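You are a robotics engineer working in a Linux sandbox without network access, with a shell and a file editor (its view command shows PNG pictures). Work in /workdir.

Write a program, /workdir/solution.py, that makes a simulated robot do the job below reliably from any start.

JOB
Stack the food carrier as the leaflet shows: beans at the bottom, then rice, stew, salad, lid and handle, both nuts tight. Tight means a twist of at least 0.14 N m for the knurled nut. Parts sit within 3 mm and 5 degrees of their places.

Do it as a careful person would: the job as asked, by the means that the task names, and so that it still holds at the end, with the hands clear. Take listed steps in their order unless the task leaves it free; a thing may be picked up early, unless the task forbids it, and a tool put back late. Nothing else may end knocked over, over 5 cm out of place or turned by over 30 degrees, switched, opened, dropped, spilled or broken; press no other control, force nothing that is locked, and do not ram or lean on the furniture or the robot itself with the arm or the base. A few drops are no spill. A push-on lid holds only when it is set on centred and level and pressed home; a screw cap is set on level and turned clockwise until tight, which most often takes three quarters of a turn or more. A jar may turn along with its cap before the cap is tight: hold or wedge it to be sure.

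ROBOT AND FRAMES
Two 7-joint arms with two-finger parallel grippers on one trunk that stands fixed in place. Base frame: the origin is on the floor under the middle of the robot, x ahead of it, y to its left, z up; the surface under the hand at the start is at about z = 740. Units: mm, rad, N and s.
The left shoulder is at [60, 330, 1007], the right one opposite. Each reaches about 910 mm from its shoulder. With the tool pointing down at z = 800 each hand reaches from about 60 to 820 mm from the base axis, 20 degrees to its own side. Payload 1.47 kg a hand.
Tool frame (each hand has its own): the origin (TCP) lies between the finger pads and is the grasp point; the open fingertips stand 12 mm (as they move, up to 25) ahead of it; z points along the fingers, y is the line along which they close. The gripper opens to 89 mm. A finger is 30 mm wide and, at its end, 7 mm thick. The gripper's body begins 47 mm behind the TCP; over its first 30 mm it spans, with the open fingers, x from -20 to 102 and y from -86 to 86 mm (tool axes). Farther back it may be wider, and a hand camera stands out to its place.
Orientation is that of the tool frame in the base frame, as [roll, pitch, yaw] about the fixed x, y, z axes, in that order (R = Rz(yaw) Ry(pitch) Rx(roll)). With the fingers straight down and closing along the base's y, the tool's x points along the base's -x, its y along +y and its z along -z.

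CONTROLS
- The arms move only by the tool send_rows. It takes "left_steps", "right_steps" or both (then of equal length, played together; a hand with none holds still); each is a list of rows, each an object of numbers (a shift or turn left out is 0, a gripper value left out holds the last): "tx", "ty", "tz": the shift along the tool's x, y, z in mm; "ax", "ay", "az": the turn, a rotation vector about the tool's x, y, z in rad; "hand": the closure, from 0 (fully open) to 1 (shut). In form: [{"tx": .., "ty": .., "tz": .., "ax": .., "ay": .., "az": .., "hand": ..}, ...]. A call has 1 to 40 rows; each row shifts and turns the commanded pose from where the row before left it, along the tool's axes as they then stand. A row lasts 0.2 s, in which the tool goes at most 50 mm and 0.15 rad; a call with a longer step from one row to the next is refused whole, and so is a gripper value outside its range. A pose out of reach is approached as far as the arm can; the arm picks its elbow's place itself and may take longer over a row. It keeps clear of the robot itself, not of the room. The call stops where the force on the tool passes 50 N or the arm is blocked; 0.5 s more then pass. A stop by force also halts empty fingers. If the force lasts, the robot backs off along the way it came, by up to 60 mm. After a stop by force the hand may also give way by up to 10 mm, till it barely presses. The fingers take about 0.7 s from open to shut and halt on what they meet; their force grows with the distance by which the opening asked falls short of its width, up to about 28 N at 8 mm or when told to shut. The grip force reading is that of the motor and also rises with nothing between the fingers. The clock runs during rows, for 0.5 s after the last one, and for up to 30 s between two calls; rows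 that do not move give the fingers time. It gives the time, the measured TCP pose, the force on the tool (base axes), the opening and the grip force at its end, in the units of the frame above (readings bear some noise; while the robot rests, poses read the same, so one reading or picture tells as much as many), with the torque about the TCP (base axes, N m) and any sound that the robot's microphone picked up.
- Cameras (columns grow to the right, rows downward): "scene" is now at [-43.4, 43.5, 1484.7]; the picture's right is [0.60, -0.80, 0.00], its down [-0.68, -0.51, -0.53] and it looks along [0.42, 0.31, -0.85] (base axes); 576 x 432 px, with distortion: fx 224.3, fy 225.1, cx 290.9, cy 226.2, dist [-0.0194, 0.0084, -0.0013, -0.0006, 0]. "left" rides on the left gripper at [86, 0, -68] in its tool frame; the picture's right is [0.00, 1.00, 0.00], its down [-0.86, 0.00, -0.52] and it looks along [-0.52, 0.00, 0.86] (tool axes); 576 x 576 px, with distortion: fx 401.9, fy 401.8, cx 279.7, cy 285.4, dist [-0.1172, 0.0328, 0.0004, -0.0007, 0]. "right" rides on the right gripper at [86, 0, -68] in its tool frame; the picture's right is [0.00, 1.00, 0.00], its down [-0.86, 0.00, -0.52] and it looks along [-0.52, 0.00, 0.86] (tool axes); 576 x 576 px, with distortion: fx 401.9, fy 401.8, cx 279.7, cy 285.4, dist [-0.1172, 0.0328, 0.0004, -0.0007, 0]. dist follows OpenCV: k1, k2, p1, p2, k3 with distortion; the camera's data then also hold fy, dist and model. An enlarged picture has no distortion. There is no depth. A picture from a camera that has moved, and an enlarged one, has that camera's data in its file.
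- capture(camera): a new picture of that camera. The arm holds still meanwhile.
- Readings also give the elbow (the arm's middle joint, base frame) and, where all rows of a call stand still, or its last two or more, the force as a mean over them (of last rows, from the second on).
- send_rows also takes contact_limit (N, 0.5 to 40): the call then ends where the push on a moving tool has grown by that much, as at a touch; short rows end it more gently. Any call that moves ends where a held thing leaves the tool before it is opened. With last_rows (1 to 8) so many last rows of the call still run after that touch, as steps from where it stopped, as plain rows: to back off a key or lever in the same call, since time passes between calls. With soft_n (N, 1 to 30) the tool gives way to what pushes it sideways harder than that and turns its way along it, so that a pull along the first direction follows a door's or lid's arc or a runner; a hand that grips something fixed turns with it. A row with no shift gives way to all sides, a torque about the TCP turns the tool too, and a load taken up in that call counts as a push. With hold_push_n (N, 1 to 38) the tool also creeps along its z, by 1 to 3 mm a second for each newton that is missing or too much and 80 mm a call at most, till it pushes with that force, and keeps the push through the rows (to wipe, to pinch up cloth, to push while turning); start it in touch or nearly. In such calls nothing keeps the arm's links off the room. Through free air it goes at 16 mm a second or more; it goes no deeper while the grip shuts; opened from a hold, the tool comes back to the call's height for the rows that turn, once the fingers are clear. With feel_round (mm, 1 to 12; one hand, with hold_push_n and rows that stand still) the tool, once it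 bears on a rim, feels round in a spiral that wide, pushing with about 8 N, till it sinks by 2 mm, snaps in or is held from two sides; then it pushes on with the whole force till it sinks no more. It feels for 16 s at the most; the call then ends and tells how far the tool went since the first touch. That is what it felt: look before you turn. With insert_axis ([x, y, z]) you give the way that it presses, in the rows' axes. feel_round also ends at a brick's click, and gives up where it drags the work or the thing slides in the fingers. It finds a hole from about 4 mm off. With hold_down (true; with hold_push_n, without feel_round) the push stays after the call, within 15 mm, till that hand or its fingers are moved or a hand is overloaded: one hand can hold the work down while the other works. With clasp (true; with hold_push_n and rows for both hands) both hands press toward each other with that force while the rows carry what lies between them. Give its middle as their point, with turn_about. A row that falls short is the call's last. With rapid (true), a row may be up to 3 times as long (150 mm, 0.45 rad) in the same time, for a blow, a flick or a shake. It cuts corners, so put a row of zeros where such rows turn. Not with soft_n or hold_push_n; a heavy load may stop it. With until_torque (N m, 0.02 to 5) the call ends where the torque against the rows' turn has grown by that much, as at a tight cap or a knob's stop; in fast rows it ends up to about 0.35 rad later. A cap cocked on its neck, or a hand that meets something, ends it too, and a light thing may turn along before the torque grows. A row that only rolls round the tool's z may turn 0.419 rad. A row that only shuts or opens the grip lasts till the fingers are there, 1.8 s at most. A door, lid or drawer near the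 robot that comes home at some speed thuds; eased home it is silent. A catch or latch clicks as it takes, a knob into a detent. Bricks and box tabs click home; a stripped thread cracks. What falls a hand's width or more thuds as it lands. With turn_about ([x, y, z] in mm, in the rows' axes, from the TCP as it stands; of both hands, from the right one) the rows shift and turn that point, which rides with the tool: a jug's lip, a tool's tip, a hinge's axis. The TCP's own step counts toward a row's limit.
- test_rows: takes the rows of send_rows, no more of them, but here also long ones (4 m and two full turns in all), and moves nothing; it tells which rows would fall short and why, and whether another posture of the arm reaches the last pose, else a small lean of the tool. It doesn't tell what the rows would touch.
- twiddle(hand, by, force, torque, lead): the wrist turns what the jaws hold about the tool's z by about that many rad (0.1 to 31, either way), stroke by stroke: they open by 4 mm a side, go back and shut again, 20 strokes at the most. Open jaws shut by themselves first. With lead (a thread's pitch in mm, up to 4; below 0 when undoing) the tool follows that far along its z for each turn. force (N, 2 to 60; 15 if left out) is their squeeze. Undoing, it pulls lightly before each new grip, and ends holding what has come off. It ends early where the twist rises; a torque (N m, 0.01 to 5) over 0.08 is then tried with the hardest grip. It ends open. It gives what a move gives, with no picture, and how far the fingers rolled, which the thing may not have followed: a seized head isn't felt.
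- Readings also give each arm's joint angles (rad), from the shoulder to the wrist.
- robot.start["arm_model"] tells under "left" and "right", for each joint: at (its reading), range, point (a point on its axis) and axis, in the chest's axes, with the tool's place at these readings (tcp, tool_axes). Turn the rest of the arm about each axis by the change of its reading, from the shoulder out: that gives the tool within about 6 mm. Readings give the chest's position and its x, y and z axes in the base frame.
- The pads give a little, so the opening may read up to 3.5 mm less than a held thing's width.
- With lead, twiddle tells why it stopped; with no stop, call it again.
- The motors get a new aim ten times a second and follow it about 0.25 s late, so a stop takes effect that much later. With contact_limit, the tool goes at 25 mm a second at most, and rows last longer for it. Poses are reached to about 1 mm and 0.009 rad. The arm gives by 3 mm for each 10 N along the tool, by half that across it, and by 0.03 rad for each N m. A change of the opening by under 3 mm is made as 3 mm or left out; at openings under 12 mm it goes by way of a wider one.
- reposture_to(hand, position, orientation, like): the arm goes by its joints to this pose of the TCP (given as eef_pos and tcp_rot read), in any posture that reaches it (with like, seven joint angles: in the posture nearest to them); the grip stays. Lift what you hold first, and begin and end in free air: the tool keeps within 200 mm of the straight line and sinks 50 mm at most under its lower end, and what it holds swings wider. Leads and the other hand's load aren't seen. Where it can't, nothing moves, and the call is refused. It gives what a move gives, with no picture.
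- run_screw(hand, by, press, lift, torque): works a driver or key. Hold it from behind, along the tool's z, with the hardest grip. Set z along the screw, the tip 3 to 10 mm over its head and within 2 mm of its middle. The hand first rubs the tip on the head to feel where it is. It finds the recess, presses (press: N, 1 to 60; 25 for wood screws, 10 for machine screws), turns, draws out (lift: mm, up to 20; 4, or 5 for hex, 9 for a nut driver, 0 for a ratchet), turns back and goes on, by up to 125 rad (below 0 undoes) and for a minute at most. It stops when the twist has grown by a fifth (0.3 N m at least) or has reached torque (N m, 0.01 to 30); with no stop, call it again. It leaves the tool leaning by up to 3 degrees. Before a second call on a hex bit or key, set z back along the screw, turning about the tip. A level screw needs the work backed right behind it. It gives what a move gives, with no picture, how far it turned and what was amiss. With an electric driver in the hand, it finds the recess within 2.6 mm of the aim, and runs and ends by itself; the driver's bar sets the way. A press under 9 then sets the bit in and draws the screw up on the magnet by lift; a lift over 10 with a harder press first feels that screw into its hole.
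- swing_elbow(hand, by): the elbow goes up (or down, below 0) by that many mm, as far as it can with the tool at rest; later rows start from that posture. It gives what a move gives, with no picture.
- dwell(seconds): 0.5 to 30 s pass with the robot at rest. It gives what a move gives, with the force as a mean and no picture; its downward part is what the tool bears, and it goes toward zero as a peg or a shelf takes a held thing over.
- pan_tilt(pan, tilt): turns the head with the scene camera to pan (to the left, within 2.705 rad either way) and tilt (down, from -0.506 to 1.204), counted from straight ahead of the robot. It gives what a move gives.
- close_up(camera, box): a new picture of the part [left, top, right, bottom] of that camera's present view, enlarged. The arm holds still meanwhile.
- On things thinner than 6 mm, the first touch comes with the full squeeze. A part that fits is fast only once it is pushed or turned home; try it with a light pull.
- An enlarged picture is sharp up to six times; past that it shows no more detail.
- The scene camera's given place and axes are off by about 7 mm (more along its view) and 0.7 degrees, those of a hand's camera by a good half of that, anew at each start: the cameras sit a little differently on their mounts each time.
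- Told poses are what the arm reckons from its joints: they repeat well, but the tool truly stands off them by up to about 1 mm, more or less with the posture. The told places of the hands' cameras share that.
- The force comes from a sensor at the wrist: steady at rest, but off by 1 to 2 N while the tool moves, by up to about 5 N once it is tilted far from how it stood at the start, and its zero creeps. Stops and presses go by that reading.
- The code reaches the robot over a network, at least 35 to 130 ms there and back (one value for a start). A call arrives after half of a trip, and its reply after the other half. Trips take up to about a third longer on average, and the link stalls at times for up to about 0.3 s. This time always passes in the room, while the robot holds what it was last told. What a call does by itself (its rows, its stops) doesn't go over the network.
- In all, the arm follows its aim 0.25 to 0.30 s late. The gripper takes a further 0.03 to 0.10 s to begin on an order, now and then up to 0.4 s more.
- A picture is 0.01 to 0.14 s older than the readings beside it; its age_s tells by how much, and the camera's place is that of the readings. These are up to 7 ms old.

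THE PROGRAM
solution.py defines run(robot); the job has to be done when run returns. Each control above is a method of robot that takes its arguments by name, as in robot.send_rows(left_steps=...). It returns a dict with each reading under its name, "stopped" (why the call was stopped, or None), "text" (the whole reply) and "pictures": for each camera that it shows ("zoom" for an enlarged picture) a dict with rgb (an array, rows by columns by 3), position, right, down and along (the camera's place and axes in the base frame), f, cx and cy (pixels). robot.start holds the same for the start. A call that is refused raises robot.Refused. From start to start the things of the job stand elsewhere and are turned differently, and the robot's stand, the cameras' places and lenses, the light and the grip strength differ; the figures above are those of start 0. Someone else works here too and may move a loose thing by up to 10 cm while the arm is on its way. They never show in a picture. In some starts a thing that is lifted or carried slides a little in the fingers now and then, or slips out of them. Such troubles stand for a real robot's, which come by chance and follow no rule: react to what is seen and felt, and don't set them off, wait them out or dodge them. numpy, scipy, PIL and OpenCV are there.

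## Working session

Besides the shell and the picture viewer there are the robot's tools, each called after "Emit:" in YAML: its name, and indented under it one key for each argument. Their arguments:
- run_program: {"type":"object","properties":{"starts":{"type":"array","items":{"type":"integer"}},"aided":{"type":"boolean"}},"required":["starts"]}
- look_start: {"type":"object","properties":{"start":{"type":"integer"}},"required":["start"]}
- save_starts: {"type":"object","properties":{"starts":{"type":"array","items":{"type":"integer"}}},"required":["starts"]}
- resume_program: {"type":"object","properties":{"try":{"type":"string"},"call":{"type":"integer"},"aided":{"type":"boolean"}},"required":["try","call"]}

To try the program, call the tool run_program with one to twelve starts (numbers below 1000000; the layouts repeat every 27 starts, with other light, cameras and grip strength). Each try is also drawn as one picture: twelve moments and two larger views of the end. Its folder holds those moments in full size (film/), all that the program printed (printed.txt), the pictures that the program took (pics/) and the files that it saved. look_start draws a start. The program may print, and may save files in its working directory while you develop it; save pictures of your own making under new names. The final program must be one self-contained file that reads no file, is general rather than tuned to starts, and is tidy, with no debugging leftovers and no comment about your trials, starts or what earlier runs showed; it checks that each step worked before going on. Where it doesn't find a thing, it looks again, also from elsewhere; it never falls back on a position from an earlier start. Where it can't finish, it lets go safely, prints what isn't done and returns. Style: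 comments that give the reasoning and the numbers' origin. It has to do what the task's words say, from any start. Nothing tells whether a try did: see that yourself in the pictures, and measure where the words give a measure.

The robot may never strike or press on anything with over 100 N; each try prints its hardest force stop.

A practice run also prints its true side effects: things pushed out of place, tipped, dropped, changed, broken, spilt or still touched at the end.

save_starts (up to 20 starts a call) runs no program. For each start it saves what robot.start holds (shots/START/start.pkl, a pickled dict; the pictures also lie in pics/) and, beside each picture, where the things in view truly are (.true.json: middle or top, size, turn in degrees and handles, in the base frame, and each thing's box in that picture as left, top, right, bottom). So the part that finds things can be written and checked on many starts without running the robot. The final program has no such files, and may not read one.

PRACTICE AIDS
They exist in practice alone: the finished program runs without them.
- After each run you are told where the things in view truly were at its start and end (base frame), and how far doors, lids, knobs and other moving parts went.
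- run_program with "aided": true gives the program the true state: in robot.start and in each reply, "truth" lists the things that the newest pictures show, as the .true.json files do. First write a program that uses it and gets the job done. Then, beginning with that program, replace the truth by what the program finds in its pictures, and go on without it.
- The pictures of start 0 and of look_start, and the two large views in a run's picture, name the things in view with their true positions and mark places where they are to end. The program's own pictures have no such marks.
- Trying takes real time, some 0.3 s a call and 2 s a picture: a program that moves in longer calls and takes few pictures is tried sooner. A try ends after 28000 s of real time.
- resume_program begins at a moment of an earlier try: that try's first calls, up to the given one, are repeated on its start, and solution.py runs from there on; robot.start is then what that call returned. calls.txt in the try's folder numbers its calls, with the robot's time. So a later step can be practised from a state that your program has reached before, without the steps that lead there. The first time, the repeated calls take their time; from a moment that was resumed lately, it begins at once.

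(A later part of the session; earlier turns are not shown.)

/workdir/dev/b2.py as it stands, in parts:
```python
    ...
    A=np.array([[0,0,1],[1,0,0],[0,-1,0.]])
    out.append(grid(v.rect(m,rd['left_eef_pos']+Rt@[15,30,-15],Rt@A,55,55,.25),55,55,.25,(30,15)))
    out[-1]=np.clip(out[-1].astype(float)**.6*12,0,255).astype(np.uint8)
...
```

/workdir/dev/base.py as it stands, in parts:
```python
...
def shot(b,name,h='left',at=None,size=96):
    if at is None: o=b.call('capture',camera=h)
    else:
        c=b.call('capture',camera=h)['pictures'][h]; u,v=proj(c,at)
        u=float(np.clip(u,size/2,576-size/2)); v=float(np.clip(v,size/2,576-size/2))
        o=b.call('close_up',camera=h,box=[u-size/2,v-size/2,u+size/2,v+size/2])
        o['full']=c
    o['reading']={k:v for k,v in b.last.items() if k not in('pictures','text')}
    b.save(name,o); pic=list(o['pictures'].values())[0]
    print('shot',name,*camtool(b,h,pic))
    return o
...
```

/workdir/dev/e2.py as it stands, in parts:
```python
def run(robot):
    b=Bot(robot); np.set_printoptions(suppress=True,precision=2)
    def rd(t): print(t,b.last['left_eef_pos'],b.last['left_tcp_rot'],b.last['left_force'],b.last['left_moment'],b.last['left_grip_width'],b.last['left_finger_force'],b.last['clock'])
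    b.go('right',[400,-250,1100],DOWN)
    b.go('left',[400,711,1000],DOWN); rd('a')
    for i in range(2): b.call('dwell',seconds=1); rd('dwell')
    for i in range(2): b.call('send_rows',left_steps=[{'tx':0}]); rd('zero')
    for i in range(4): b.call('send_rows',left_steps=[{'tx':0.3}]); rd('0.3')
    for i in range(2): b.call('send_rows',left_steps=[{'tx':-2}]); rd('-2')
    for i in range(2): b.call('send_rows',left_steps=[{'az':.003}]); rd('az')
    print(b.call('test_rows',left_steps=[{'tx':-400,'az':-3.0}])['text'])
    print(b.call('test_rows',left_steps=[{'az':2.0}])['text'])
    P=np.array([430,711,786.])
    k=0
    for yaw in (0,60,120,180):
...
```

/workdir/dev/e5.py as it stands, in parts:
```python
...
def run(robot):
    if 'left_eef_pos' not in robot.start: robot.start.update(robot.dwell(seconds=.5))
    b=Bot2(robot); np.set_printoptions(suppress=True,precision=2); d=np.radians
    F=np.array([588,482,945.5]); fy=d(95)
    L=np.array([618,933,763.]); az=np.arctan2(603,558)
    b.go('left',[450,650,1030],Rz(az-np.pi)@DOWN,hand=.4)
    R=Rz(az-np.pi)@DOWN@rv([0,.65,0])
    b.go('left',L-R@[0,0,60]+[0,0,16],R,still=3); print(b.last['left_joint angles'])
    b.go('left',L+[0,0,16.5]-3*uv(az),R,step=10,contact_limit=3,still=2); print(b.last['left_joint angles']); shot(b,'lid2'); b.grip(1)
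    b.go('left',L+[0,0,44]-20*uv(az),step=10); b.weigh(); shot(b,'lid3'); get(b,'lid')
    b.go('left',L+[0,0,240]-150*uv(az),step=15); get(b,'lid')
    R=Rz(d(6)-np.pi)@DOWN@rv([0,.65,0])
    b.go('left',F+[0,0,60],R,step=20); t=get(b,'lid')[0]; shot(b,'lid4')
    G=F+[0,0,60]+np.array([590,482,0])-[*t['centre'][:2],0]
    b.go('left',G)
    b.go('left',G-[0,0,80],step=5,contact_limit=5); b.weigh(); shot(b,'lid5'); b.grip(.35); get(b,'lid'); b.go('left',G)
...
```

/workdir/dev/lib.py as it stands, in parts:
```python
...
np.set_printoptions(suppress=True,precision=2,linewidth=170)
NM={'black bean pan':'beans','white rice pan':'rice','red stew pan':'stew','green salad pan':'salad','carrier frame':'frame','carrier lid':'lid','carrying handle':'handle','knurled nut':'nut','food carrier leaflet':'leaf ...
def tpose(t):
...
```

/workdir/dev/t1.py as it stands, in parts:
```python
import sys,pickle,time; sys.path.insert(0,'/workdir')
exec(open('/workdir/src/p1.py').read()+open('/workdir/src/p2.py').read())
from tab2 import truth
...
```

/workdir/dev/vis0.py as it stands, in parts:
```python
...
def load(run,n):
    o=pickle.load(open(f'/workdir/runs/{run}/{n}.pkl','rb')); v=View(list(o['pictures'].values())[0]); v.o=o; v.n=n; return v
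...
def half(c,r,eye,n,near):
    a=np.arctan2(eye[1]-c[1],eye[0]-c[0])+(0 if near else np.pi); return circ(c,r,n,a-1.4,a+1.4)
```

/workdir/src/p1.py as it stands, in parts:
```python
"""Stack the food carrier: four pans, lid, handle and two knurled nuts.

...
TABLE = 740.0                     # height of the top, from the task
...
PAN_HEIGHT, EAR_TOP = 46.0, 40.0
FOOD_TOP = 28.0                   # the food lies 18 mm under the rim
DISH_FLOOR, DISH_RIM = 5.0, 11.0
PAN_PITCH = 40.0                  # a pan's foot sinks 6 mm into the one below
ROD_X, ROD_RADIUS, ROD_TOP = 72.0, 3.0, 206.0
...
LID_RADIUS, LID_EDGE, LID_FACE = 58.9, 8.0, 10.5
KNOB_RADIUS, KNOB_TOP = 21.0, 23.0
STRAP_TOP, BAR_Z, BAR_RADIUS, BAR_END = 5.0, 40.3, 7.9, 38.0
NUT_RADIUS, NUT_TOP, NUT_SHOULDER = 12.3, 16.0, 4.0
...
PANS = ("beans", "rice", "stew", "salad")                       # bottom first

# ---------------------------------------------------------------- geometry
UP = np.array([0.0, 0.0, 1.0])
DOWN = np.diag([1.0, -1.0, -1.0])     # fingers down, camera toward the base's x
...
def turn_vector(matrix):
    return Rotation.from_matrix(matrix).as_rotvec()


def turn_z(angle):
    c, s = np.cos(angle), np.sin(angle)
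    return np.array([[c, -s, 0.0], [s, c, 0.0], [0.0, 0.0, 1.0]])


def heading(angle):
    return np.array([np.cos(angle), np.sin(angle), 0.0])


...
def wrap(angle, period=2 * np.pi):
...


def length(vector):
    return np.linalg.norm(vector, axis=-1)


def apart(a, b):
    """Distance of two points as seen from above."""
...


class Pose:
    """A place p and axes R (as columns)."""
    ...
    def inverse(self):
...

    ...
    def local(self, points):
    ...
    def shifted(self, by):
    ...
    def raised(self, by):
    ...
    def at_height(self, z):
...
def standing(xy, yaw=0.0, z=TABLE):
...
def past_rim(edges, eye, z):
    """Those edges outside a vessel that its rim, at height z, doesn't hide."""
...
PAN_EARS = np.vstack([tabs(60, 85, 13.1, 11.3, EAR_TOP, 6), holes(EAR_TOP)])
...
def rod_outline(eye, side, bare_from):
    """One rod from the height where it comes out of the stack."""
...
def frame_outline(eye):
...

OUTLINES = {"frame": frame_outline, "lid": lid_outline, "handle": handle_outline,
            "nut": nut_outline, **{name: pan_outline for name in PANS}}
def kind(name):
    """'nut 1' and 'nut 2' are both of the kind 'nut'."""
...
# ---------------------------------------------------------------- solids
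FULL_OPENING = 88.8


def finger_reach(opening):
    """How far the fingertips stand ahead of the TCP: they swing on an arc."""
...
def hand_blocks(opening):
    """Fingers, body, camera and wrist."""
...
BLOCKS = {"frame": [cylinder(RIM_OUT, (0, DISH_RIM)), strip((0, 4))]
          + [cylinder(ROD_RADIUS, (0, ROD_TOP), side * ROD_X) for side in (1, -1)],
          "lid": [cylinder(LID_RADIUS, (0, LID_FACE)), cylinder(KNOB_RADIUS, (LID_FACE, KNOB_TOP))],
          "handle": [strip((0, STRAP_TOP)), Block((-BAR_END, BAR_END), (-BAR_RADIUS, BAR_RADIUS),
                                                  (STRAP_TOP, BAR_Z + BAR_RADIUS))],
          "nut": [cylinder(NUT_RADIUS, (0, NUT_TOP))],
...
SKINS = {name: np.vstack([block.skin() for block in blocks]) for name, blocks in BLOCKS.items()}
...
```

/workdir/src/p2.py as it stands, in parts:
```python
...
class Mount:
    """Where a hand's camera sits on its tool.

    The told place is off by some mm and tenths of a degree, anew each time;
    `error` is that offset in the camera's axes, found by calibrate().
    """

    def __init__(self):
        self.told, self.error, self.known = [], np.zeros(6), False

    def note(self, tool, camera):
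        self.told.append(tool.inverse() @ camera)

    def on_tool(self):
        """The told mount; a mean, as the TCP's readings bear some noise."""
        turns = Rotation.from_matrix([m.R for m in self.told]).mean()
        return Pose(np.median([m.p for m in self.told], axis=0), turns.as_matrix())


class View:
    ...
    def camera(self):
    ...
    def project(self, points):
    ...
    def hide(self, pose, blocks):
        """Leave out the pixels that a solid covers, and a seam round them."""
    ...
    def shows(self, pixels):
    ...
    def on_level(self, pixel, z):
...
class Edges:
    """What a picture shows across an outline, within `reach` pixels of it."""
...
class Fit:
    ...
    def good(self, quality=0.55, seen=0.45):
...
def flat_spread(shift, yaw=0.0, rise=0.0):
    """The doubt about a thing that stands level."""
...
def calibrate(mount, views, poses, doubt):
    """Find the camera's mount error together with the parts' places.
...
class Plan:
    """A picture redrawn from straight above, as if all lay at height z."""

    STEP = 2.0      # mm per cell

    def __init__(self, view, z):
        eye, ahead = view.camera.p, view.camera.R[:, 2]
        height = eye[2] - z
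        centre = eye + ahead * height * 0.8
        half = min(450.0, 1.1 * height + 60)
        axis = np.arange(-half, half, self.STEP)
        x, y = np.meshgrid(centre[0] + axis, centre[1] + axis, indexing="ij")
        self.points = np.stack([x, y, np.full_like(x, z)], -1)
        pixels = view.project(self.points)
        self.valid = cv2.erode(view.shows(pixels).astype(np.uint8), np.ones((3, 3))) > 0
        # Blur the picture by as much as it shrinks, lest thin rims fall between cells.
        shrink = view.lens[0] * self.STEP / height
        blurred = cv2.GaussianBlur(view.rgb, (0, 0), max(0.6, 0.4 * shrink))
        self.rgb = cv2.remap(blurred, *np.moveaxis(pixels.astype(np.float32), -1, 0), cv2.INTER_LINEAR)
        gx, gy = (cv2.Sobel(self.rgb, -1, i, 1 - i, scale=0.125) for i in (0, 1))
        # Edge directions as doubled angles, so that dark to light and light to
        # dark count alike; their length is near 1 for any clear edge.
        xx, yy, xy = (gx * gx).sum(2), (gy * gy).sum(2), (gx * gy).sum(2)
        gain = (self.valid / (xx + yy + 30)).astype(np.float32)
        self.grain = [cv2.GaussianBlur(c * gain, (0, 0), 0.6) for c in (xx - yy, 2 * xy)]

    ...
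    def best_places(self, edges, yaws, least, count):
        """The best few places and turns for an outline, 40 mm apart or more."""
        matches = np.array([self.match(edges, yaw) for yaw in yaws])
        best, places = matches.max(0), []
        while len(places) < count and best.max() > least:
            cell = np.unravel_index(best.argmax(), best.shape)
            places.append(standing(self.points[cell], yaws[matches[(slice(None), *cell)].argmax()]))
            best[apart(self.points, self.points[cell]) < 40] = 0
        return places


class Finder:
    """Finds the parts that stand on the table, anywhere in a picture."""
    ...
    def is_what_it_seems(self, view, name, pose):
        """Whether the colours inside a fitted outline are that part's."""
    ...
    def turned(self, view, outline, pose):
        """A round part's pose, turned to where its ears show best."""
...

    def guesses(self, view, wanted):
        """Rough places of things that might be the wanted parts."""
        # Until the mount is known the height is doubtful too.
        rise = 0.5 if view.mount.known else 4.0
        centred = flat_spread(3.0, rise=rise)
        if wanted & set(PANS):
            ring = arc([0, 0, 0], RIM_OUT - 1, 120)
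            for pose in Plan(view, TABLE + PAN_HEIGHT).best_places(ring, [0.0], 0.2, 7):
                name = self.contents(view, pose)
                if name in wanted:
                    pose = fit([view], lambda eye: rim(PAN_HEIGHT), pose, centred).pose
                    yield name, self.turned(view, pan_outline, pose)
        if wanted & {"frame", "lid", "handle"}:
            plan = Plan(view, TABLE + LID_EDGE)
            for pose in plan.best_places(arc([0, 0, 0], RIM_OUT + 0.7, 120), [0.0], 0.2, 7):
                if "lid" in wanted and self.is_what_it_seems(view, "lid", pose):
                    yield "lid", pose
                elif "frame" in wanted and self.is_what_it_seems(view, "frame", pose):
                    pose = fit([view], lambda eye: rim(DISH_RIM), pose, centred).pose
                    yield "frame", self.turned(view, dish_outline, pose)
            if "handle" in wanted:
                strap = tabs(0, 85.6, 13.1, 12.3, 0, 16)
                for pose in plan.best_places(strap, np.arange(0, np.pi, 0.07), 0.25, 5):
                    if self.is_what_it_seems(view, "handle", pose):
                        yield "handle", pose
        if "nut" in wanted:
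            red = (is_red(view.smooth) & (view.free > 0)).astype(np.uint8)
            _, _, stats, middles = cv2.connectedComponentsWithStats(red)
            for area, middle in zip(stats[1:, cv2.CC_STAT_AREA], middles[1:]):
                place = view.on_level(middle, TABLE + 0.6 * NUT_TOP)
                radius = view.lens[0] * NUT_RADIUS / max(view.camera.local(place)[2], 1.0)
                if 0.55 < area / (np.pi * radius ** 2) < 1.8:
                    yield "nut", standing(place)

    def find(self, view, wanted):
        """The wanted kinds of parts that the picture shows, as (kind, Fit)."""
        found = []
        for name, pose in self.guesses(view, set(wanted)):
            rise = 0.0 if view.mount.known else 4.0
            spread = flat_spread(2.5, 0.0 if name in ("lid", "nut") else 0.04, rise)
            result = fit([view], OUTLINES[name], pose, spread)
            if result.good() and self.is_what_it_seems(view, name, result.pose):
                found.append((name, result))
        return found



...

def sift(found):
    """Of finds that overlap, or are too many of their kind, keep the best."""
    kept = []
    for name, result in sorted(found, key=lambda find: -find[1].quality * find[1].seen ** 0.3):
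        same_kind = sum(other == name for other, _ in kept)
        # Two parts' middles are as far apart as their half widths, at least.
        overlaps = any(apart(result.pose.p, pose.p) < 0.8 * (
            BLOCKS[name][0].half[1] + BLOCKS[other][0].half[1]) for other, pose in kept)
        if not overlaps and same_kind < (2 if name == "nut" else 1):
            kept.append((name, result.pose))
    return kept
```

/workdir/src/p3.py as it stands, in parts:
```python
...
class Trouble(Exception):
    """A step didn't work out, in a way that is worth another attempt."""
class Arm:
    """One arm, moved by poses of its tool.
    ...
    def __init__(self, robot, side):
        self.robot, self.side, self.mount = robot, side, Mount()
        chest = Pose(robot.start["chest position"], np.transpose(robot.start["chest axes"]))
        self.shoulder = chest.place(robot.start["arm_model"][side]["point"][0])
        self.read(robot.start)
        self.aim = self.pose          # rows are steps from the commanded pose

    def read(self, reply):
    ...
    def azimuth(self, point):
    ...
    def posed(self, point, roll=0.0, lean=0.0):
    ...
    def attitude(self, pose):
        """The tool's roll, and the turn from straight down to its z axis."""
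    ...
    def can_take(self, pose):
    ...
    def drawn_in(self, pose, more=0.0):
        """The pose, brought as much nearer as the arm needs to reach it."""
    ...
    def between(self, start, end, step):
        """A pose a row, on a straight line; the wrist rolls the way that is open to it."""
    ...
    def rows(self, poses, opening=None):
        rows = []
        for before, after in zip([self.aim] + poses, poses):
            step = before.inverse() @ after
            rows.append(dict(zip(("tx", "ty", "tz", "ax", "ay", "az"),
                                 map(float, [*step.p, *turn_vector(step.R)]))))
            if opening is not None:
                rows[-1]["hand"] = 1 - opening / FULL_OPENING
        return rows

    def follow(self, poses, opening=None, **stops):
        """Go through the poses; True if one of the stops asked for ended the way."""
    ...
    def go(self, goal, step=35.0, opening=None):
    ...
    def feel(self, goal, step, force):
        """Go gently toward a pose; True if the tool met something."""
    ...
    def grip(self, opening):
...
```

```bash
cd /workdir; python3 - <<'E'
p=open('src/p2.py').read()
# finder at any base height
p=p.replace('''    def __init__(self, view, z):
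        eye, ahead = view.camera.p, view.camera.R[:, 2]
''','''    def __init__(self, view, base, rise):
        self.base, z = base, base + rise
        eye, ahead = view.camera.p, view.camera.R[:, 2]
''').replace('"""A picture redrawn from straight above, as if all lay at height z."""','"""A picture redrawn from straight above, as if all lay `rise` above `base`."""')
p=p.replace("places.append(standing(self.points[cell], yaws[matches[(slice(None), *cell)].argmax()]))",
"yaw = yaws[matches[(slice(None), *cell)].argmax()]\n            places.append(standing(self.points[cell], yaw, self.base))")
p=p.replace("def guesses(self, view, wanted):","def guesses(self, view, wanted, base):")
p=p.replace("Plan(view, TABLE + PAN_HEIGHT)","Plan(view, base, PAN_HEIGHT)").replace("Plan(view, TABLE + LID_EDGE)","Plan(view, base, LID_EDGE)")
p=p.replace("view.on_level(middle, TABLE + 0.6 * NUT_TOP)","view.on_level(middle, base + 0.6 * NUT_TOP)").replace('yield "nut", standing(place)','yield "nut", standing(place, z=base)')
p=p.replace("def find(self, view, wanted):","def find(self, view, wanted, base=TABLE):").replace("self.guesses(view, set(wanted))","self.guesses(view, set(wanted), base)")
p=p.replace("if result.good() and self.is_what_it_seems(view, name, result.pose):","if result.good(0.65) and self.is_what_it_seems(view, name, result.pose):")
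p=p.replace('''def sift(found):
    """Of finds that overlap, or are too many of their kind, keep the best."""
    kept = []
    for name, result in sorted(found, key=lambda find: -find[1].quality * find[1].seen ** 0.3):
        same_kind = sum(other == name for other, _ in kept)
        # Two parts' middles are as far apart as their half widths, at least.
        overlaps = any(apart(result.pose.p, pose.p) < 0.8 * (
            BLOCKS[name][0].half[1] + BLOCKS[other][0].half[1]) for other, pose in kept)
        if not overlaps and same_kind < (2 if name == "nut" else 1):
            kept.append((name, result.pose))
    return kept
''','')
p=p.rstrip()+'\n'
open('src/p2.py','w').write(p)
p=open('src/p3.py').read()
p=p.replace("map(float, [*step.p, *turn_vector(step.R)]))))","np.round([*step.p, *turn_vector(step.R)], 6).tolist())))")
open('src/p3.py','w').write(p)
E
cat > src/p4.py <<'E'

# ---------------------------------------------------------------- the job
# Where each part's origin ends up, in the frame's frame, in the leaflet's order.
SEATS = {**{name: [0, 0, DISH_FLOOR + level * PAN_PITCH] for level, name in enumerate(PANS)},
         "lid": [0, 0, 166.0], "handle": [0, 0, 166.0 + KNOB_TOP],
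         "nut 1": [ROD_X, 0, 166.0 + KNOB_TOP + STRAP_TOP],
         "nut 2": [-ROD_X, 0, 166.0 + KNOB_TOP + STRAP_TOP]}
ROUND = ("lid", "nut")
# The width that the fingers meet, and how far they open to get round it.
GRIPS = {**{name: (4.5, 27.0) for name in PANS},
         "lid": (2 * KNOB_RADIUS, 62.0), "handle": (2 * BAR_RADIUS, 36.0), "nut": (2 * NUT_RADIUS, 42.0)}
# Azimuth from the shoulder and distance of the views over the table; those
# after the first three are for things that these don't show.
OVERVIEWS = [(0.75, 580), (0.15, 580), (-0.45, 580), (-0.15, 430), (0.45, 430), (1.05, 500),
             (0.5, 700), (-0.2, 700), (-0.8, 600)]


class Job:
    def __init__(self, robot):
        self.robot, self.arm = robot, Arm(robot, "left")
        self.finder, self.ground = None, None
        self.places = {}        # the loose things and the frame, in the base frame
        self.stack = {}         # the parts on the carrier, in the frame's frame
        self.held, self.in_hand = None, None      # a name, and its pose in the tool frame

    # ------------------------------------------------------------ keeping clear
    def obstacles(self, but):
        things = {**self.places, **{name: self.frame @ pose for name, pose in self.stack.items()
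                                    if "frame" in self.places}}
        return np.vstack([np.zeros((0, 3))] + [pose.place(SKINS[kind(name)])
                                               for name, pose in things.items() if name not in but])

    def clearance(self, tools, opening=None, but=(), loaded=True):
        """How near hand and load come to the things round them, up to 40 mm."""
        points, least = self.obstacles(but), 40.0
        hand = hand_blocks(self.arm.opening if opening is None else opening)
        for tool in tools:
            near = tool.local(points[length(points - tool.place([0, 0, -100])) < 260])
            if len(near):
                least = min(least, *(block.gap(near) for block in hand))
                if self.held and loaded:
                    near = self.in_hand.local(near)
                    least = min(least, *(block.gap(near) for block in BLOCKS[kind(self.held)]))
        return least

    def cruising_height(self):
        """The TCP's height at which fingers and load pass 14 mm over the carrier."""
        top = SEATS["handle"][2] + BAR_Z + BAR_RADIUS if "handle" in self.stack else ROD_TOP
        hang = self.in_hand.place(SKINS[kind(self.held)])[:, 2].max() if self.held else 0.0
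        return TABLE + top + 14 + max(hang, 30.0)

    def travel(self, goal, opening=None, low=False):
        """Up, across and down, by a detour if the leaflet or the rods are in the way."""
        arm, cruise = self.arm, self.cruising_height()
        step = 24.0 if self.held else 42.0          # food is carried at 120 mm a second
        enough = min(20.0, self.clearance([arm.aim, goal], opening)) - 1.5
        best = (-1.0, None)
        for height, inward in [(TABLE, 0)] * low + [(cruise + higher, inward)
                                                    for inward in (0, 70, 140) for higher in (0, 70)]:
            corners = [arm.aim, *(arm.drawn_in(end.at_height(max(end.p[2], height)), inward)
                                  for end in (arm.aim, goal)), goal]
            route = []
            for start, end in zip(corners, corners[1:]):
                if length(end.p - start.p) + length(end.R - start.R).sum() > 1e-6:
                    # A row at rest keeps the lagging arm from cutting the corner.
                    route += route[-1:] + arm.between(start, end, step)
            route = route or [goal]
            gap = self.clearance(route, opening)
            if gap > best[0] + 1:
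                best = (gap, route)
            if gap >= enough:
                break
        if best[0] < min(enough, 4.0):
            raise Trouble("there is no free way")
        arm.run(best[1], opening)

    # ------------------------------------------------------------ seeing
    @property
    def frame(self):
        return self.places["frame"]

    def look(self):
        """A picture; it also tells how the load now lies in the fingers."""
        view = self.arm.look()
        if self.held:
            self.see_load(view)
            view.hide(view.tool @ self.in_hand, BLOCKS[kind(self.held)])
        return view

    def see_load(self, view):
        name = kind(self.held)
        if abs(self.arm.opening - GRIPS[name][0]) > 3.0:
            raise Trouble(f"the fingers have lost their hold on the {name}")
        spread = np.array([1.5, 1.5, 1.5, 0.02, 0.02, 0.0 if name in ROUND else 0.02])
        best = None
        for wider in (1, 3, 6):                   # the wider ones are for a slide
            result = fit([view], OUTLINES[name], view.tool @ self.in_hand, wider * spread)
            if best is None or result.quality > best.quality + 0.03:
                best = result
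            if best.good(0.8, 0.2):
                break
        if not best.good(0.6, 0.2):
            raise Trouble(f"the {name} doesn't lie in the fingers as it should")
        self.in_hand = view.tool.inverse() @ best.pose

    def overview(self, azimuth, radius):
        # Leaning by 0.54 rad, the hand's camera looks straight down, from 480 mm.
        self.travel(self.arm.posed(self.arm.at(azimuth, radius, TABLE + 380), lean=0.54), FULL_OPENING)
        return self.look()

    def missing(self):
        return [name for name in ("frame", *SEATS)
                if name not in self.places and name not in self.stack and name != self.held]

    def admit(self, found):
        """Enter new finds on the map, the best first, if their place is free."""
        for what, result in sorted(found, key=lambda find: -find[1].quality * find[1].seen ** 0.3):
            names = [name for name in self.missing() if kind(name) == what]
            # Two parts' middles are at least their half widths apart.
            taken = any(apart(result.pose.p, pose.p)
                        < 0.8 * (BLOCKS[what][0].half[1] + BLOCKS[kind(other)][0].half[1])
                        for other, pose in self.places.items() if other != "leaflet")
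            if names and not taken:
                self.places[names[0]] = result.pose.at_height(TABLE)

    def survey(self):
        """Find all things, and with their help the camera's true place."""
        arm = self.arm
        arm.go(arm.drawn_in(arm.aim.at_height(TABLE + 380)))
        views = [self.overview(*where) for where in OVERVIEWS[:3]]
        self.finder = Finder(views, arm.shoulder)
        self.admit([find for view in views for find in self.finder.find(view, OUTLINES)])
        for where in OVERVIEWS[3:]:
            if self.missing():
                views.append(self.overview(*where))
                self.admit(self.finder.find(views[-1], map(kind, self.missing())))
        if "frame" not in self.places:
            raise Trouble("the frame is nowhere to be seen")
        # The table is convex: all between the things that stand on it is table too.
        self.ground = cv2.convexHull(np.float32([pose.p[:2] for pose in self.places.values()]))
        leaflet = self.finder.leaflet(views, self.frame)
        if leaflet:
            self.places["leaflet"] = leaflet
        over = self.frame.p - 30 * heading(arm.azimuth(self.frame.p)) + (ROD_TOP + 64) * UP
        for roll in (-2.0, 0.0, 2.0):
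            self.travel(arm.drawn_in(arm.posed(over, roll)))
            views.append(self.look())
        parts = {name: pose for name, pose in self.places.items() if name != "leaflet"}
        for doubt in (1.0, 0.3):
            calibrate(arm.mount, views, parts, doubt)
        arm.mount.known = True
        self.places.update(parts)

    def top(self):
        """The carrier's topmost wide part, and its pose in the frame's frame."""
        names = [name for name in self.stack if kind(name) != "nut"]
        return (names[-1], self.stack[names[-1]]) if names else ("frame", Pose([0, 0, 0], np.eye(3)))

    def rods_outline(self, eye, sides=(1, -1)):
        pans = [name for name in self.stack if name in PANS]
        bare = (SEATS["nut 1"][2] + 1 if "handle" in self.stack else
                SEATS[pans[-1]][2] + EAR_TOP + 8 if pans else 15.0)
        return np.vstack([rod_outline(eye, side, bare) for side in sides])

    def carrier_outline(self, eye):
        name, pose = self.top()
        if name == "frame":
            return frame_outline(eye)
        edges = [posed_outline(OUTLINES[name], pose, eye)]
        if name == "lid":         # it is round: the ears under it show the turn
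            edges.append(posed_outline(lambda e: past_rim(PAN_EARS, e, PAN_HEIGHT),
                                       self.stack[PANS[-1]], eye))
        return np.vstack(edges)

    def refresh(self, view):
        """Check the map against a picture: things may have been moved or dropped."""
        before = self.places.get("frame")
        for name, pose in list(self.places.items()):
            if name == "leaflet":
                continue
            outline = self.carrier_outline if name == "frame" else OUTLINES[kind(name)]
            edges = Edges(view, outline, pose)
            if edges.count > 0.6 * edges.total and self.in_plain_sight(view, name):
                result = fit([view], outline, pose, flat_spread(3.0, 0.03 * (kind(name) not in ROUND)))
                if result.good(0.5):
                    self.places[name] = result.pose
                else:
                    del self.places[name]
        loose = [kind(name) for name in self.missing() if name != "frame" or not self.stack]
        if loose:
            self.admit(self.finder.find(view, loose))
        if "frame" in self.missing() and self.stack:
            name, pose = self.top()
            for _, result in self.finder.find(view, [name], TABLE + pose.p[2]):
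                guess = self.finder.turned(view, self.carrier_outline, standing(result.pose.p))
                self.places["frame"] = fit([view], self.carrier_outline, guess, flat_spread(2, 0.03)).pose
        if before and "frame" in self.places and abs(wrap(self.frame.yaw - before.yaw)) > np.pi / 2:
            self.places["frame"] = standing(self.frame.p, self.frame.yaw + np.pi)

    def in_plain_sight(self, view, name):
        """Seen from fairly straight above, and not past the carrier or the leaflet."""
        eye, point = view.camera.p, self.places[name].p
        if apart(eye, point) > 0.8 * (eye[2] - point[2]):
            return False
        if name == "frame":
            return True
        sight = np.linspace(point + 50 * UP, eye, 20)
        others = self.obstacles([other for other in self.places if other not in ("frame", "leaflet")])
        return not len(others) or length(others[::3, None] - sight).min() > 30

    def search(self, name, last_seen=None):
        """Look where a thing was last, then all over the table."""
        near = [] if last_seen is None else [
            (self.arm.azimuth(last_seen), np.clip(apart(last_seen, self.arm.shoulder) - 90, 380, 700))]
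        for where in near + OVERVIEWS:
            if name in self.places:
                return
            self.refresh(self.overview(*where))
        if name not in self.places:
            raise Trouble(f"the {kind(name)} is nowhere to be seen")

    def sight_rods(self, tool, sides):
        """Measure the rods from close by, with the wrist as it will be over them."""
        arm, views = self.arm, []
        height = self.cruising_height()
        for side in sorted(sides, key=lambda s: tool.local(self.frame.place([s * ROD_X, 0, 0]))[0]):
            tip = self.frame.place([side * ROD_X, 0, ROD_TOP])

            def merit(pose):
                sight = (pose @ self.in_hand).local(np.linspace(pose.place(CAMERA), tip, 30))
                free = min(block.gap(sight) for block in BLOCKS[kind(self.held)])
                return min(free, 9.0) + min(arm.slack(pose), 0.0)

            # The tip is to lie nearly under the camera, where its height hardly counts.
            poses = [Pose(tip - tool.R @ [x, y, 0], tool.R).at_height(height)
                     for x, y in ((55, 0), (62, 32), (62, -32), (78, 35), (78, -35))]
            self.travel(arm.drawn_in(max(poses, key=merit)))
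            views.append((side, self.look()))
        guess = self.frame
        result = fit([view for _, view in views], lambda eye: self.rods_outline(eye, sides), guess,
                     flat_spread(1.5, 0.015 * (len(sides) - 1), 0.5))
        for side, view in views:
            if not fit([view], lambda eye: self.rods_outline(eye, [side]), result.pose,
                       flat_spread(0.1)).good(0.45, 0.3):
                del self.places["frame"]
                raise Trouble("the rods aren't where they were")
        self.places["frame"] = result.pose

    # ------------------------------------------------------------ picking up
    def grasps(self, name):
        """The tool poses in which the part can be taken."""
        place = self.places[name]
        if name in PANS:
            # By the wall, 72 degrees from an ear: there the hand passes the rods
            # and its camera sees that ear.  The tips stay 1 mm over the food.
            for ear in (0, np.pi):
                for side in (1, -1):
                    at = ear + side * np.radians(72)
                    point = 56.3 * heading(at) + (FOOD_TOP + 1 + finger_reach(27)) * UP
                    yield place @ Pose(point, turn_z(at - side * np.pi / 2) @ DOWN)
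        elif name == "handle":
            for ear in (0, np.pi):
                yield place @ Pose((BAR_Z + 7) * UP, turn_z(ear) @ DOWN)
        else:
            floor = place.place([0, 0, LID_FACE + 1.2 if name == "lid" else 2.5])
            reach = finger_reach(GRIPS[kind(name)][0])
            for roll in (0.0, 0.8, -0.8, 1.6, -1.6):
                yield self.arm.posed(floor + reach * UP, roll)
            # Leaning outward, the hand reaches farther.  The fingertip, 30 mm
            # wide, then grips with its lower corner.
            for lean in np.arange(0.15, 1.0, 0.07):
                tool = self.arm.posed(floor, lean=lean)
                corner = tool.shifted(-tool.R @ [-15, 0, reach])
                yield corner.shifted(-max(1.0, 15 - 20 * lean) * heading(self.arm.azimuth(floor)))

    def settings(self, name, in_hand):
        """The seats (in the frame's frame) that differ in the part's turn only."""
        if kind(name) not in ROUND:
            return [Pose(SEATS[name], turn_z(yaw)) for yaw in (0, np.pi)]
        point = np.array(SEATS[name], float)
        if name == "lid":
            point[:2] = self.stack[PANS[-1]].p[:2]
        outward = self.arm.azimuth(self.frame.place(point)) - self.frame.yaw
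        return [Pose(point, turn_z(outward + roll - in_hand.inverse().yaw)) for roll in (0, 0.8, -0.8)]

    def ease(self, tools, opening, but):
        """How much room and reach these tool poses leave, in mm; below 0 if none."""
        slack = min(self.arm.slack(tool) for tool in tools)
        roll = max(abs(self.arm.attitude(tool)[0]) for tool in tools)
        if slack < 0 or roll > Arm.ROLL:
            return -1.0
        gap = self.clearance(tools, opening, but, loaded=False)
        return min(gap, 25.0) + min(slack, 30.0) / 4 + (Arm.ROLL - roll) if gap > 3 else -1.0

    def best_setting(self, name, in_hand):
        """The seat that is easiest for this grip, and its ease."""
        best = (-1.0, None)
        for seat in self.settings(name, in_hand):
            low = self.frame @ seat @ in_hand.inverse()
            high = low.raised(ROD_TOP + 8 - seat.p[2])
            tools = [low.raised(by) for by in np.linspace(0, high.p[2] - low.p[2], 6)]
            if kind(name) not in ROUND:           # the look at the other rod
                tools.append(high.shifted(-high.R @ [125, 0, 0] + 0.4 * (self.frame.p - high.p) * [1, 1, 0]))
            ease = self.ease(tools, GRIPS[kind(name)][0 if kind(name) == "nut" else 1],
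                             [name, *self.stack])
            if ease > best[0] and low.tilt < 0.12:
                best = (ease, seat)
        return best

    def best_grasp(self, name):
        """The grasp that suits both ends of the way; failing that, its start."""
        def merit(tool):
            ease = self.ease([tool, self.arm.drawn_in(tool.raised(40)), tool.raised(8)],
                             GRIPS[kind(name)][1], [name])
            if ease < 0:
                return -np.inf
            onward = self.best_setting(name, tool.inverse() @ self.places[name])[0]
            return ease + onward if onward >= 0 else ease - 100 - 40 * tool.tilt

        tool = max(self.grasps(name), key=merit)
        if merit(tool) == -np.inf:
            raise Trouble(f"the {kind(name)} is out of the hand's reach")
        return self.places[name].inverse() @ tool

    def pick(self, name):
        arm, (width, opening) = self.arm, GRIPS[kind(name)]
        grasp, expected = self.best_grasp(name), self.places[name]
        over = (expected @ grasp).at_height(self.cruising_height())
        self.travel(arm.drawn_in(over), opening)
        high = self.look()
        self.refresh(high)
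        if name not in self.places or apart(self.places[name].p, expected.p) > 15:
            raise Trouble(f"the {kind(name)} isn't where it was")
        # From just above, where the fingers are still clear of it, look once more.
        self.travel(arm.drawn_in((self.places[name] @ grasp).raised(40)), low=True)
        spread = flat_spread(2.5, 0.03 * (kind(name) not in ROUND), 0.7)
        result = fit([self.look()], OUTLINES[kind(name)], self.places[name], spread)
        if not result.good(0.6, 0.25):
            del self.places[name]
            raise Trouble(f"the {kind(name)} isn't where it was")
        tool = result.pose @ grasp
        arm.go(arm.drawn_in(tool.raised(24)), 10.0)
        if arm.feel(tool, 5.0, 4.0) and arm.pose.p[2] > tool.p[2] + 4:
            del self.places[name]
            raise Trouble(f"the fingers met something on their way to the {kind(name)}")
        arm.follow([arm.aim])
        arm.grip(0.0)
        self.held, self.in_hand = name, grasp.inverse()
        del self.places[name]
        arm.go(arm.drawn_in(arm.aim.raised(16)), 5.0)
        self.look()

    # ------------------------------------------------------------ putting down
    def let_go(self):
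        """Open, and draw the fingers straight up out of the way."""
        arm, name = self.arm, self.held
        self.held = None
        arm.grip(GRIPS[kind(name)][1])
        arm.go(arm.drawn_in(arm.aim.raised(34)), 12.0)

    def set_down(self):
        """Stand the load on a free spot where the upright hand can take it anew."""
        arm, name = self.arm, self.held
        part = arm.aim @ self.in_hand
        spots = [arm.at(azimuth, radius, TABLE) for azimuth in np.arange(-0.8, 1.2, 0.06)
                 for radius in range(400, 661, 40)]
        spots = [spot for spot in spots if cv2.pointPolygonTest(self.ground, spot[:2].tolist(), False) > 0]
        best = (-1.0, None)
        for spot in sorted(spots, key=lambda spot: apart(spot, part.p)):
            # Ears across the arm's direction leave the choice of either side.
            across = arm.azimuth(spot) + np.pi / 2
            yaws = [part.yaw + arm.azimuth(spot) - arm.azimuth(part.p)] if kind(name) in ROUND else [
                across, across + np.pi]
            for yaw in yaws:
                tool = standing(spot, yaw) @ self.in_hand.inverse()
                gap = self.clearance([tool, tool.raised(60)], GRIPS[kind(name)][1])
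                if arm.can_take(tool.raised(40)) and gap > best[0]:
                    best = (gap, tool)
            if best[0] >= 40:
                break
        if best[0] < 5:
            raise Trouble("there is no free spot on the table")
        self.travel(best[1].raised(16), low=True)
        arm.feel(best[1].raised(-3), 2.0, 4.0)
        part = arm.pose @ self.in_hand
        self.let_go()
        self.places[name] = standing(part.p, part.yaw)

    def line_up(self, seat, height):
        """Bring the load over its seat, its underside at this height in the frame."""
        arm, name = self.arm, kind(self.held)
        target = self.frame @ seat.at_height(height)
        marks = [[0, 0, 0]] if name in ROUND else [[side * ROD_X, 0, HOLE_Z[name]] for side in (1, -1)]
        self.travel(target @ self.in_hand.inverse())
        for _ in range(4):
            self.look()
            miss = apart((arm.aim @ self.in_hand).place(marks), target.place(marks)).max()
            if miss < 0.5:
                return
            arm.go(target @ self.in_hand.inverse(), 3.0)
        if miss > 1.5:
            raise Trouble(f"the {name} won't line up")

    def lower(self, height, step, force):
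        """Feel the load down to this height in the frame; tells how far it is short."""
        arm = self.arm
        arm.feel(arm.aim.raised(self.frame.p[2] + height - (arm.aim @ self.in_hand).p[2]), step, force)
        return (arm.pose @ self.in_hand).p[2] - self.frame.p[2] - height

    def put_on(self, name):
        """Set the load on the carrier."""
        arm = self.arm
        seat = self.best_setting(name, self.in_hand)[1]
        sides = [np.sign(seat.p[0])] if kind(name) == "nut" else [1, -1]
        self.sight_rods(self.frame @ seat @ self.in_hand.inverse(), sides)
        if name == "lid":
            self.line_up(seat, seat.p[2] + 12)
        else:
            # Holes 4 mm over the tips, then slowly over them: a miss shows as a
            # touch before it can cock the part in the fingers (at about 4 N).
            entry = ROD_TOP - HOLE_Z[kind(name)]
            self.line_up(seat, entry + 4)
            if self.lower(entry - 5, 1.0, 3.0) > 2.0:
                arm.go(arm.aim.raised(12), 4.0)
                raise Trouble(f"the {kind(name)} missed the rods")
            if kind(name) == "nut":
                return
            if entry - 5 > seat.p[2] + 10:
                self.lower(seat.p[2] + 10, 5.0, 6.0)
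        short = self.lower(seat.p[2] - 2, 1.2, 6.0) - 2
        if short > 2.5:
            arm.go(arm.aim.raised(ROD_TOP + 8 - seat.p[2] - short), 8.0)
            raise Trouble(f"the {kind(name)} sticks {short:.0f} mm over its seat")

    def draw_nearer(self):
        """With a pan still in the grip, slide the carrier in till a nut can be set on either rod."""
        arm = self.arm
        tools = [arm.posed(self.frame.place([side * ROD_X, 0, ROD_TOP + 46])) for side in (1, -1)]
        need = max(length(arm.drawn_in(tool).p - tool.p) for tool in tools)
        if need > 0:
            shift = -(need + 3) * heading(arm.azimuth(self.frame.p))
            arm.go(arm.aim.shifted(shift), 2.0)
            self.places["frame"] = self.frame.shifted(shift)

    def inspect(self, name):
        """Look whether the part sits on the carrier; enter it there or on the map."""
        arm = self.arm
        over = arm.aim.shifted((self.frame.p - arm.aim.p) * [1, 1, 0] - 25 * arm.aim.R[:, 0])
        self.travel(arm.drawn_in(over.at_height(self.cruising_height() + 15)))
        arm.grip(FULL_OPENING)
        view = self.look()
        turns = 0.05 * (kind(name) not in ROUND)
        part = fit([view], OUTLINES[kind(name)], self.frame @ Pose(SEATS[name], np.eye(3)),
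                   np.array([3.0, 3.0, 3.0, 0.03, 0.03, turns]))
        if not part.good(0.6):
            return False
        guess = self.frame if name == "lid" else standing(part.pose.p, part.pose.yaw)
        self.stack[name] = guess.inverse() @ part.pose
        rods = fit([view], self.rods_outline, guess, flat_spread(1.2, 0.012, 0.7))
        pose = self.stack.pop(name) if not rods.good(0.45) else rods.pose.inverse() @ part.pose
        # The task allows 3 mm and 5 degrees; half a mm is left for the measurement.
        if not rods.good(0.45) or length(pose.p - SEATS[name]) > 2.5 or pose.tilt > 0.06:
            self.stack.pop(name, None)
            self.places[name] = part.pose
            return False
        self.places["frame"], self.stack[name] = rods.pose, pose
        return True

    # ------------------------------------------------------------ the nuts
    def screw(self, name):
        arm = self.arm
        self.let_go()
        self.stack[name] = Pose(SEATS[name], np.eye(3))
        return True

    # ------------------------------------------------------------ the whole
    def attempt(self, name):
        """One go at bringing a part from wherever it is to its seat."""
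        if not self.held:
            self.search("frame")
            self.search(name, self.last_seen)
            self.last_seen = self.places[name].p
            self.pick(name)
        if "frame" not in self.places or self.best_setting(name, self.in_hand)[1] is None:
            self.set_down()
            return False
        self.put_on(name)
        if kind(name) == "nut":
            return self.screw(name)
        if name in PANS:
            self.draw_nearer()
        self.let_go()
        return self.inspect(name)

    def assemble(self, name):
        self.last_seen = None
        for _ in range(8):
            try:
                if self.attempt(name):
                    return True
            except Trouble as trouble:
                print(f"{name}: {trouble}")
                if self.held and self.arm.opening < GRIPS[kind(name)][0] - 2.0:
                    self.last_seen, self.held = self.arm.pose.p, None
        return False


def run(robot):
    other = Arm(robot, "right")
    other.go(other.posed(other.at(0.1, 280, TABLE + 360), other.attitude(other.aim)[0]), 45.0)
    job = Job(robot)
    job.survey()
    for name in SEATS:
        if not job.assemble(name):
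            break
E
python3 - <<'E'
p=open('/workdir/src/p1.py').read()
p=p.replace('''OUTLINES = {''','''def posed_outline(outline, pose, eye):
    """A part's outline in the frame in which the part has this pose."""
    edges = outline(pose.local(eye))
    return np.stack([pose.place(edges[:, 0]), edges[:, 1] @ pose.R.T], 1)


OUTLINES = {''')
p=p.replace('''FULL_OPENING = 88.8
''','''FULL_OPENING = 88.8
CAMERA = np.array([86.0, 0.0, -68.0])     # on the tool, from the task
''')
p=p.replace('''
# ---------------------------------------------------------------- geometry''','''# How far over a part's underside its holes begin.
HOLE_Z = {**{name: EAR_TOP - 3 for name in PANS}, "handle": 0.0, "nut": 0.0}

# ---------------------------------------------------------------- geometry''')
open('/workdir/src/p1.py','w').write(p)
E
cat > dev/hook.py <<'E'

# ======== DEV HOOK (not in the final file)
import pickle as _pk, sys as _sys, time as _time, traceback as _tb, builtins as _bi
np.set_printoptions(suppress=True,precision=2,linewidth=200)
_LOG=open('log.txt','w',buffering=1); _S=dict(n=0,clock=0,truth={},job=None,ov=0)
def _log(*a): _bi.print(f"[{_S['n']:3d} {_S['clock']:5.0f}]",*a,file=_LOG)
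def print(*a): _log('PRINT',*a); _bi.print(f"[{_S['n']}]",*a)
_NM={'black bean pan':'beans','white rice pan':'rice','red stew pan':'stew','green salad pan':'salad','carrier frame':'frame','carrier lid':'lid','carrying handle':'handle','knurled nut':'nut'}
class _Spy:
    def __init__(s,r): s._r=r; s.start=r.start; s.Refused=r.Refused
    def __getattr__(s,k):
        f=getattr(s._r,k)
        def g(**a):
            o=f(**a); _S['n']+=1; _S['clock']=o.get('clock',_S['clock'])
            if k in('capture','close_up'):
                if 'truth' in o: _log('   truth',' '.join(f"{_NM[t['name']]}({t['centre'][0]:.0f},{t['centre'][1]:.0f},{t['foot_top_z'][0]:.0f},y{t['yaw']:.0f},t{t['tilt']:.0f})" for t in o['truth'] if t['name'] in _NM))
            else:
                rows=a.get('left_steps',[]); e={x:y for x,y in a.items() if 'steps' not in x}
                _log(k,len(rows),e or '',o['left_eef_pos'],'J7',o['left_joint angles'][6],'F',o['left_force'],'M',o['left_moment'],'w',o['left_grip_width'],(o['stopped'] or '')[:90])
            return o
        return g
_fit=fit
def fit(views,outline,guess,spread):
    r=_fit(views,outline,guess,spread); fr=_sys._getframe(1); who=fr.f_code.co_name
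    if who not in('guesses','find','calibrate'):
        nm=fr.f_locals.get('name',''); d=r.pose.p-guess.p
        _log(f'   fit {who} {nm} q{r.quality:.2f} s{r.seen:.2f} at',r.pose.p.round(1),f'yaw{np.degrees(r.pose.yaw):.1f} tilt{np.degrees(r.pose.tilt):.1f} d',d.round(1),np.degrees(turn_vector(r.pose.R@guess.R.T)).round(1),f"ov{_S['ov']}")
        if who!='refresh' or r.quality<.6:
            ims=[]
            for v in views:
                im=np.ascontiguousarray(v.rgb[...,::-1].astype(np.uint8)); px=v.project(r.pose.place(outline(r.pose.local(v.camera.p))[:,0]))
                for (a,b),ok in zip(px,v.shows(px)):
                    if 0<=a<575 and 0<=b<575: im[int(round(b)),int(round(a))]=(0,255,255) if ok else (255,0,255)
                ims.append(im)
            cv2.imwrite(f"ov{_S['ov']}.jpg",np.hstack(ims),[1,92])
        _S['ov']+=1
    return r
def _trace(name):
    f=getattr(Job,name)
    def g(s,*a,**k):
        _S['job']=s; _log('>>',name,*[x for x in a if isinstance(x,(str,float,int))])
        if name=='assemble': _pk.dump(_state(s),open(f"state_{a[0].replace(' ','')}.pkl",'wb'))
        o=f(s,*a,**k)
        if name=='survey': _log('mount',s.arm.mount.error[:3],s.arm.mount.error[3:]*1000,{k:v.p[:2].round().tolist() for k,v in s.places.items()})
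        if name in('lower','inspect','assemble','best_grasp'): _log('<<',name,o if not isinstance(o,Pose) else (o.p,o.tilt))
        if name=='inspect' and a[0] in s.stack: _log('   rel',s.stack[a[0]].p-SEATS[a[0]],np.degrees(s.stack[a[0]].tilt))
        return o
    setattr(Job,name,g)
def _state(s):
    P=lambda d:{k:(v.p,v.R) for k,v in d.items()}; m=s.arm.mount.on_tool()
    return dict(n=_S['n'],places=P(s.places),stack=P(s.stack),err=s.arm.mount.error,told=(m.p,m.R),finder=s.finder.__dict__,ground=s.ground)
def _restore(robot,path):
    d=_pk.load(open(path,'rb')); st=dict(robot.start)
    if 'arm_model' not in st: st['arm_model']=_pk.load(open('/workdir/shots/0/start.pkl','rb'))['arm_model']
    st.update(robot.dwell(seconds=.5)); robot.start=st
    j=Job(robot); P=lambda d:{k:Pose(*v) for k,v in d.items()}
    j.places,j.stack,j.ground=P(d['places']),P(d['stack']),d['ground']; m=j.arm.mount; m.error,m.known,m.told=d['err'],True,[Pose(*d['told'])]*20
    j.finder=Finder.__new__(Finder); j.finder.__dict__.update(d['finder']); _S['n']=d['n']+1
    return j
for _n in ('survey','search','pick','set_down','put_on','sight_rods','line_up','lower','inspect','screw','assemble','let_go','best_grasp','draw_nearer'):
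    if hasattr(Job,_n): _trace(_n)
_run=run
def run(robot):
    try: _run(_Spy(robot))
    except Exception: _log(_tb.format_exc()); raise
E
cat > build.sh <<'E'
#!/bin/sh
# build.sh [extra files]: solution.py = src + extras
cd /workdir; cat src/p1.py src/p2.py src/p3.py src/p4.py "$@" > solution.py; cd /tmp && python3 -c "import sys; sys.path.insert(0,'/workdir'); sys.dont_write_bytecode=True; import solution"; wc -l /workdir/solution.py
E
chmod +x build.sh; ./build.sh dev/hook.py; python3 -m pyflakes solution.py 2>&1 | head
```

```text
1521 /workdir/solution.py
python3.13: No module named pyflakes
```

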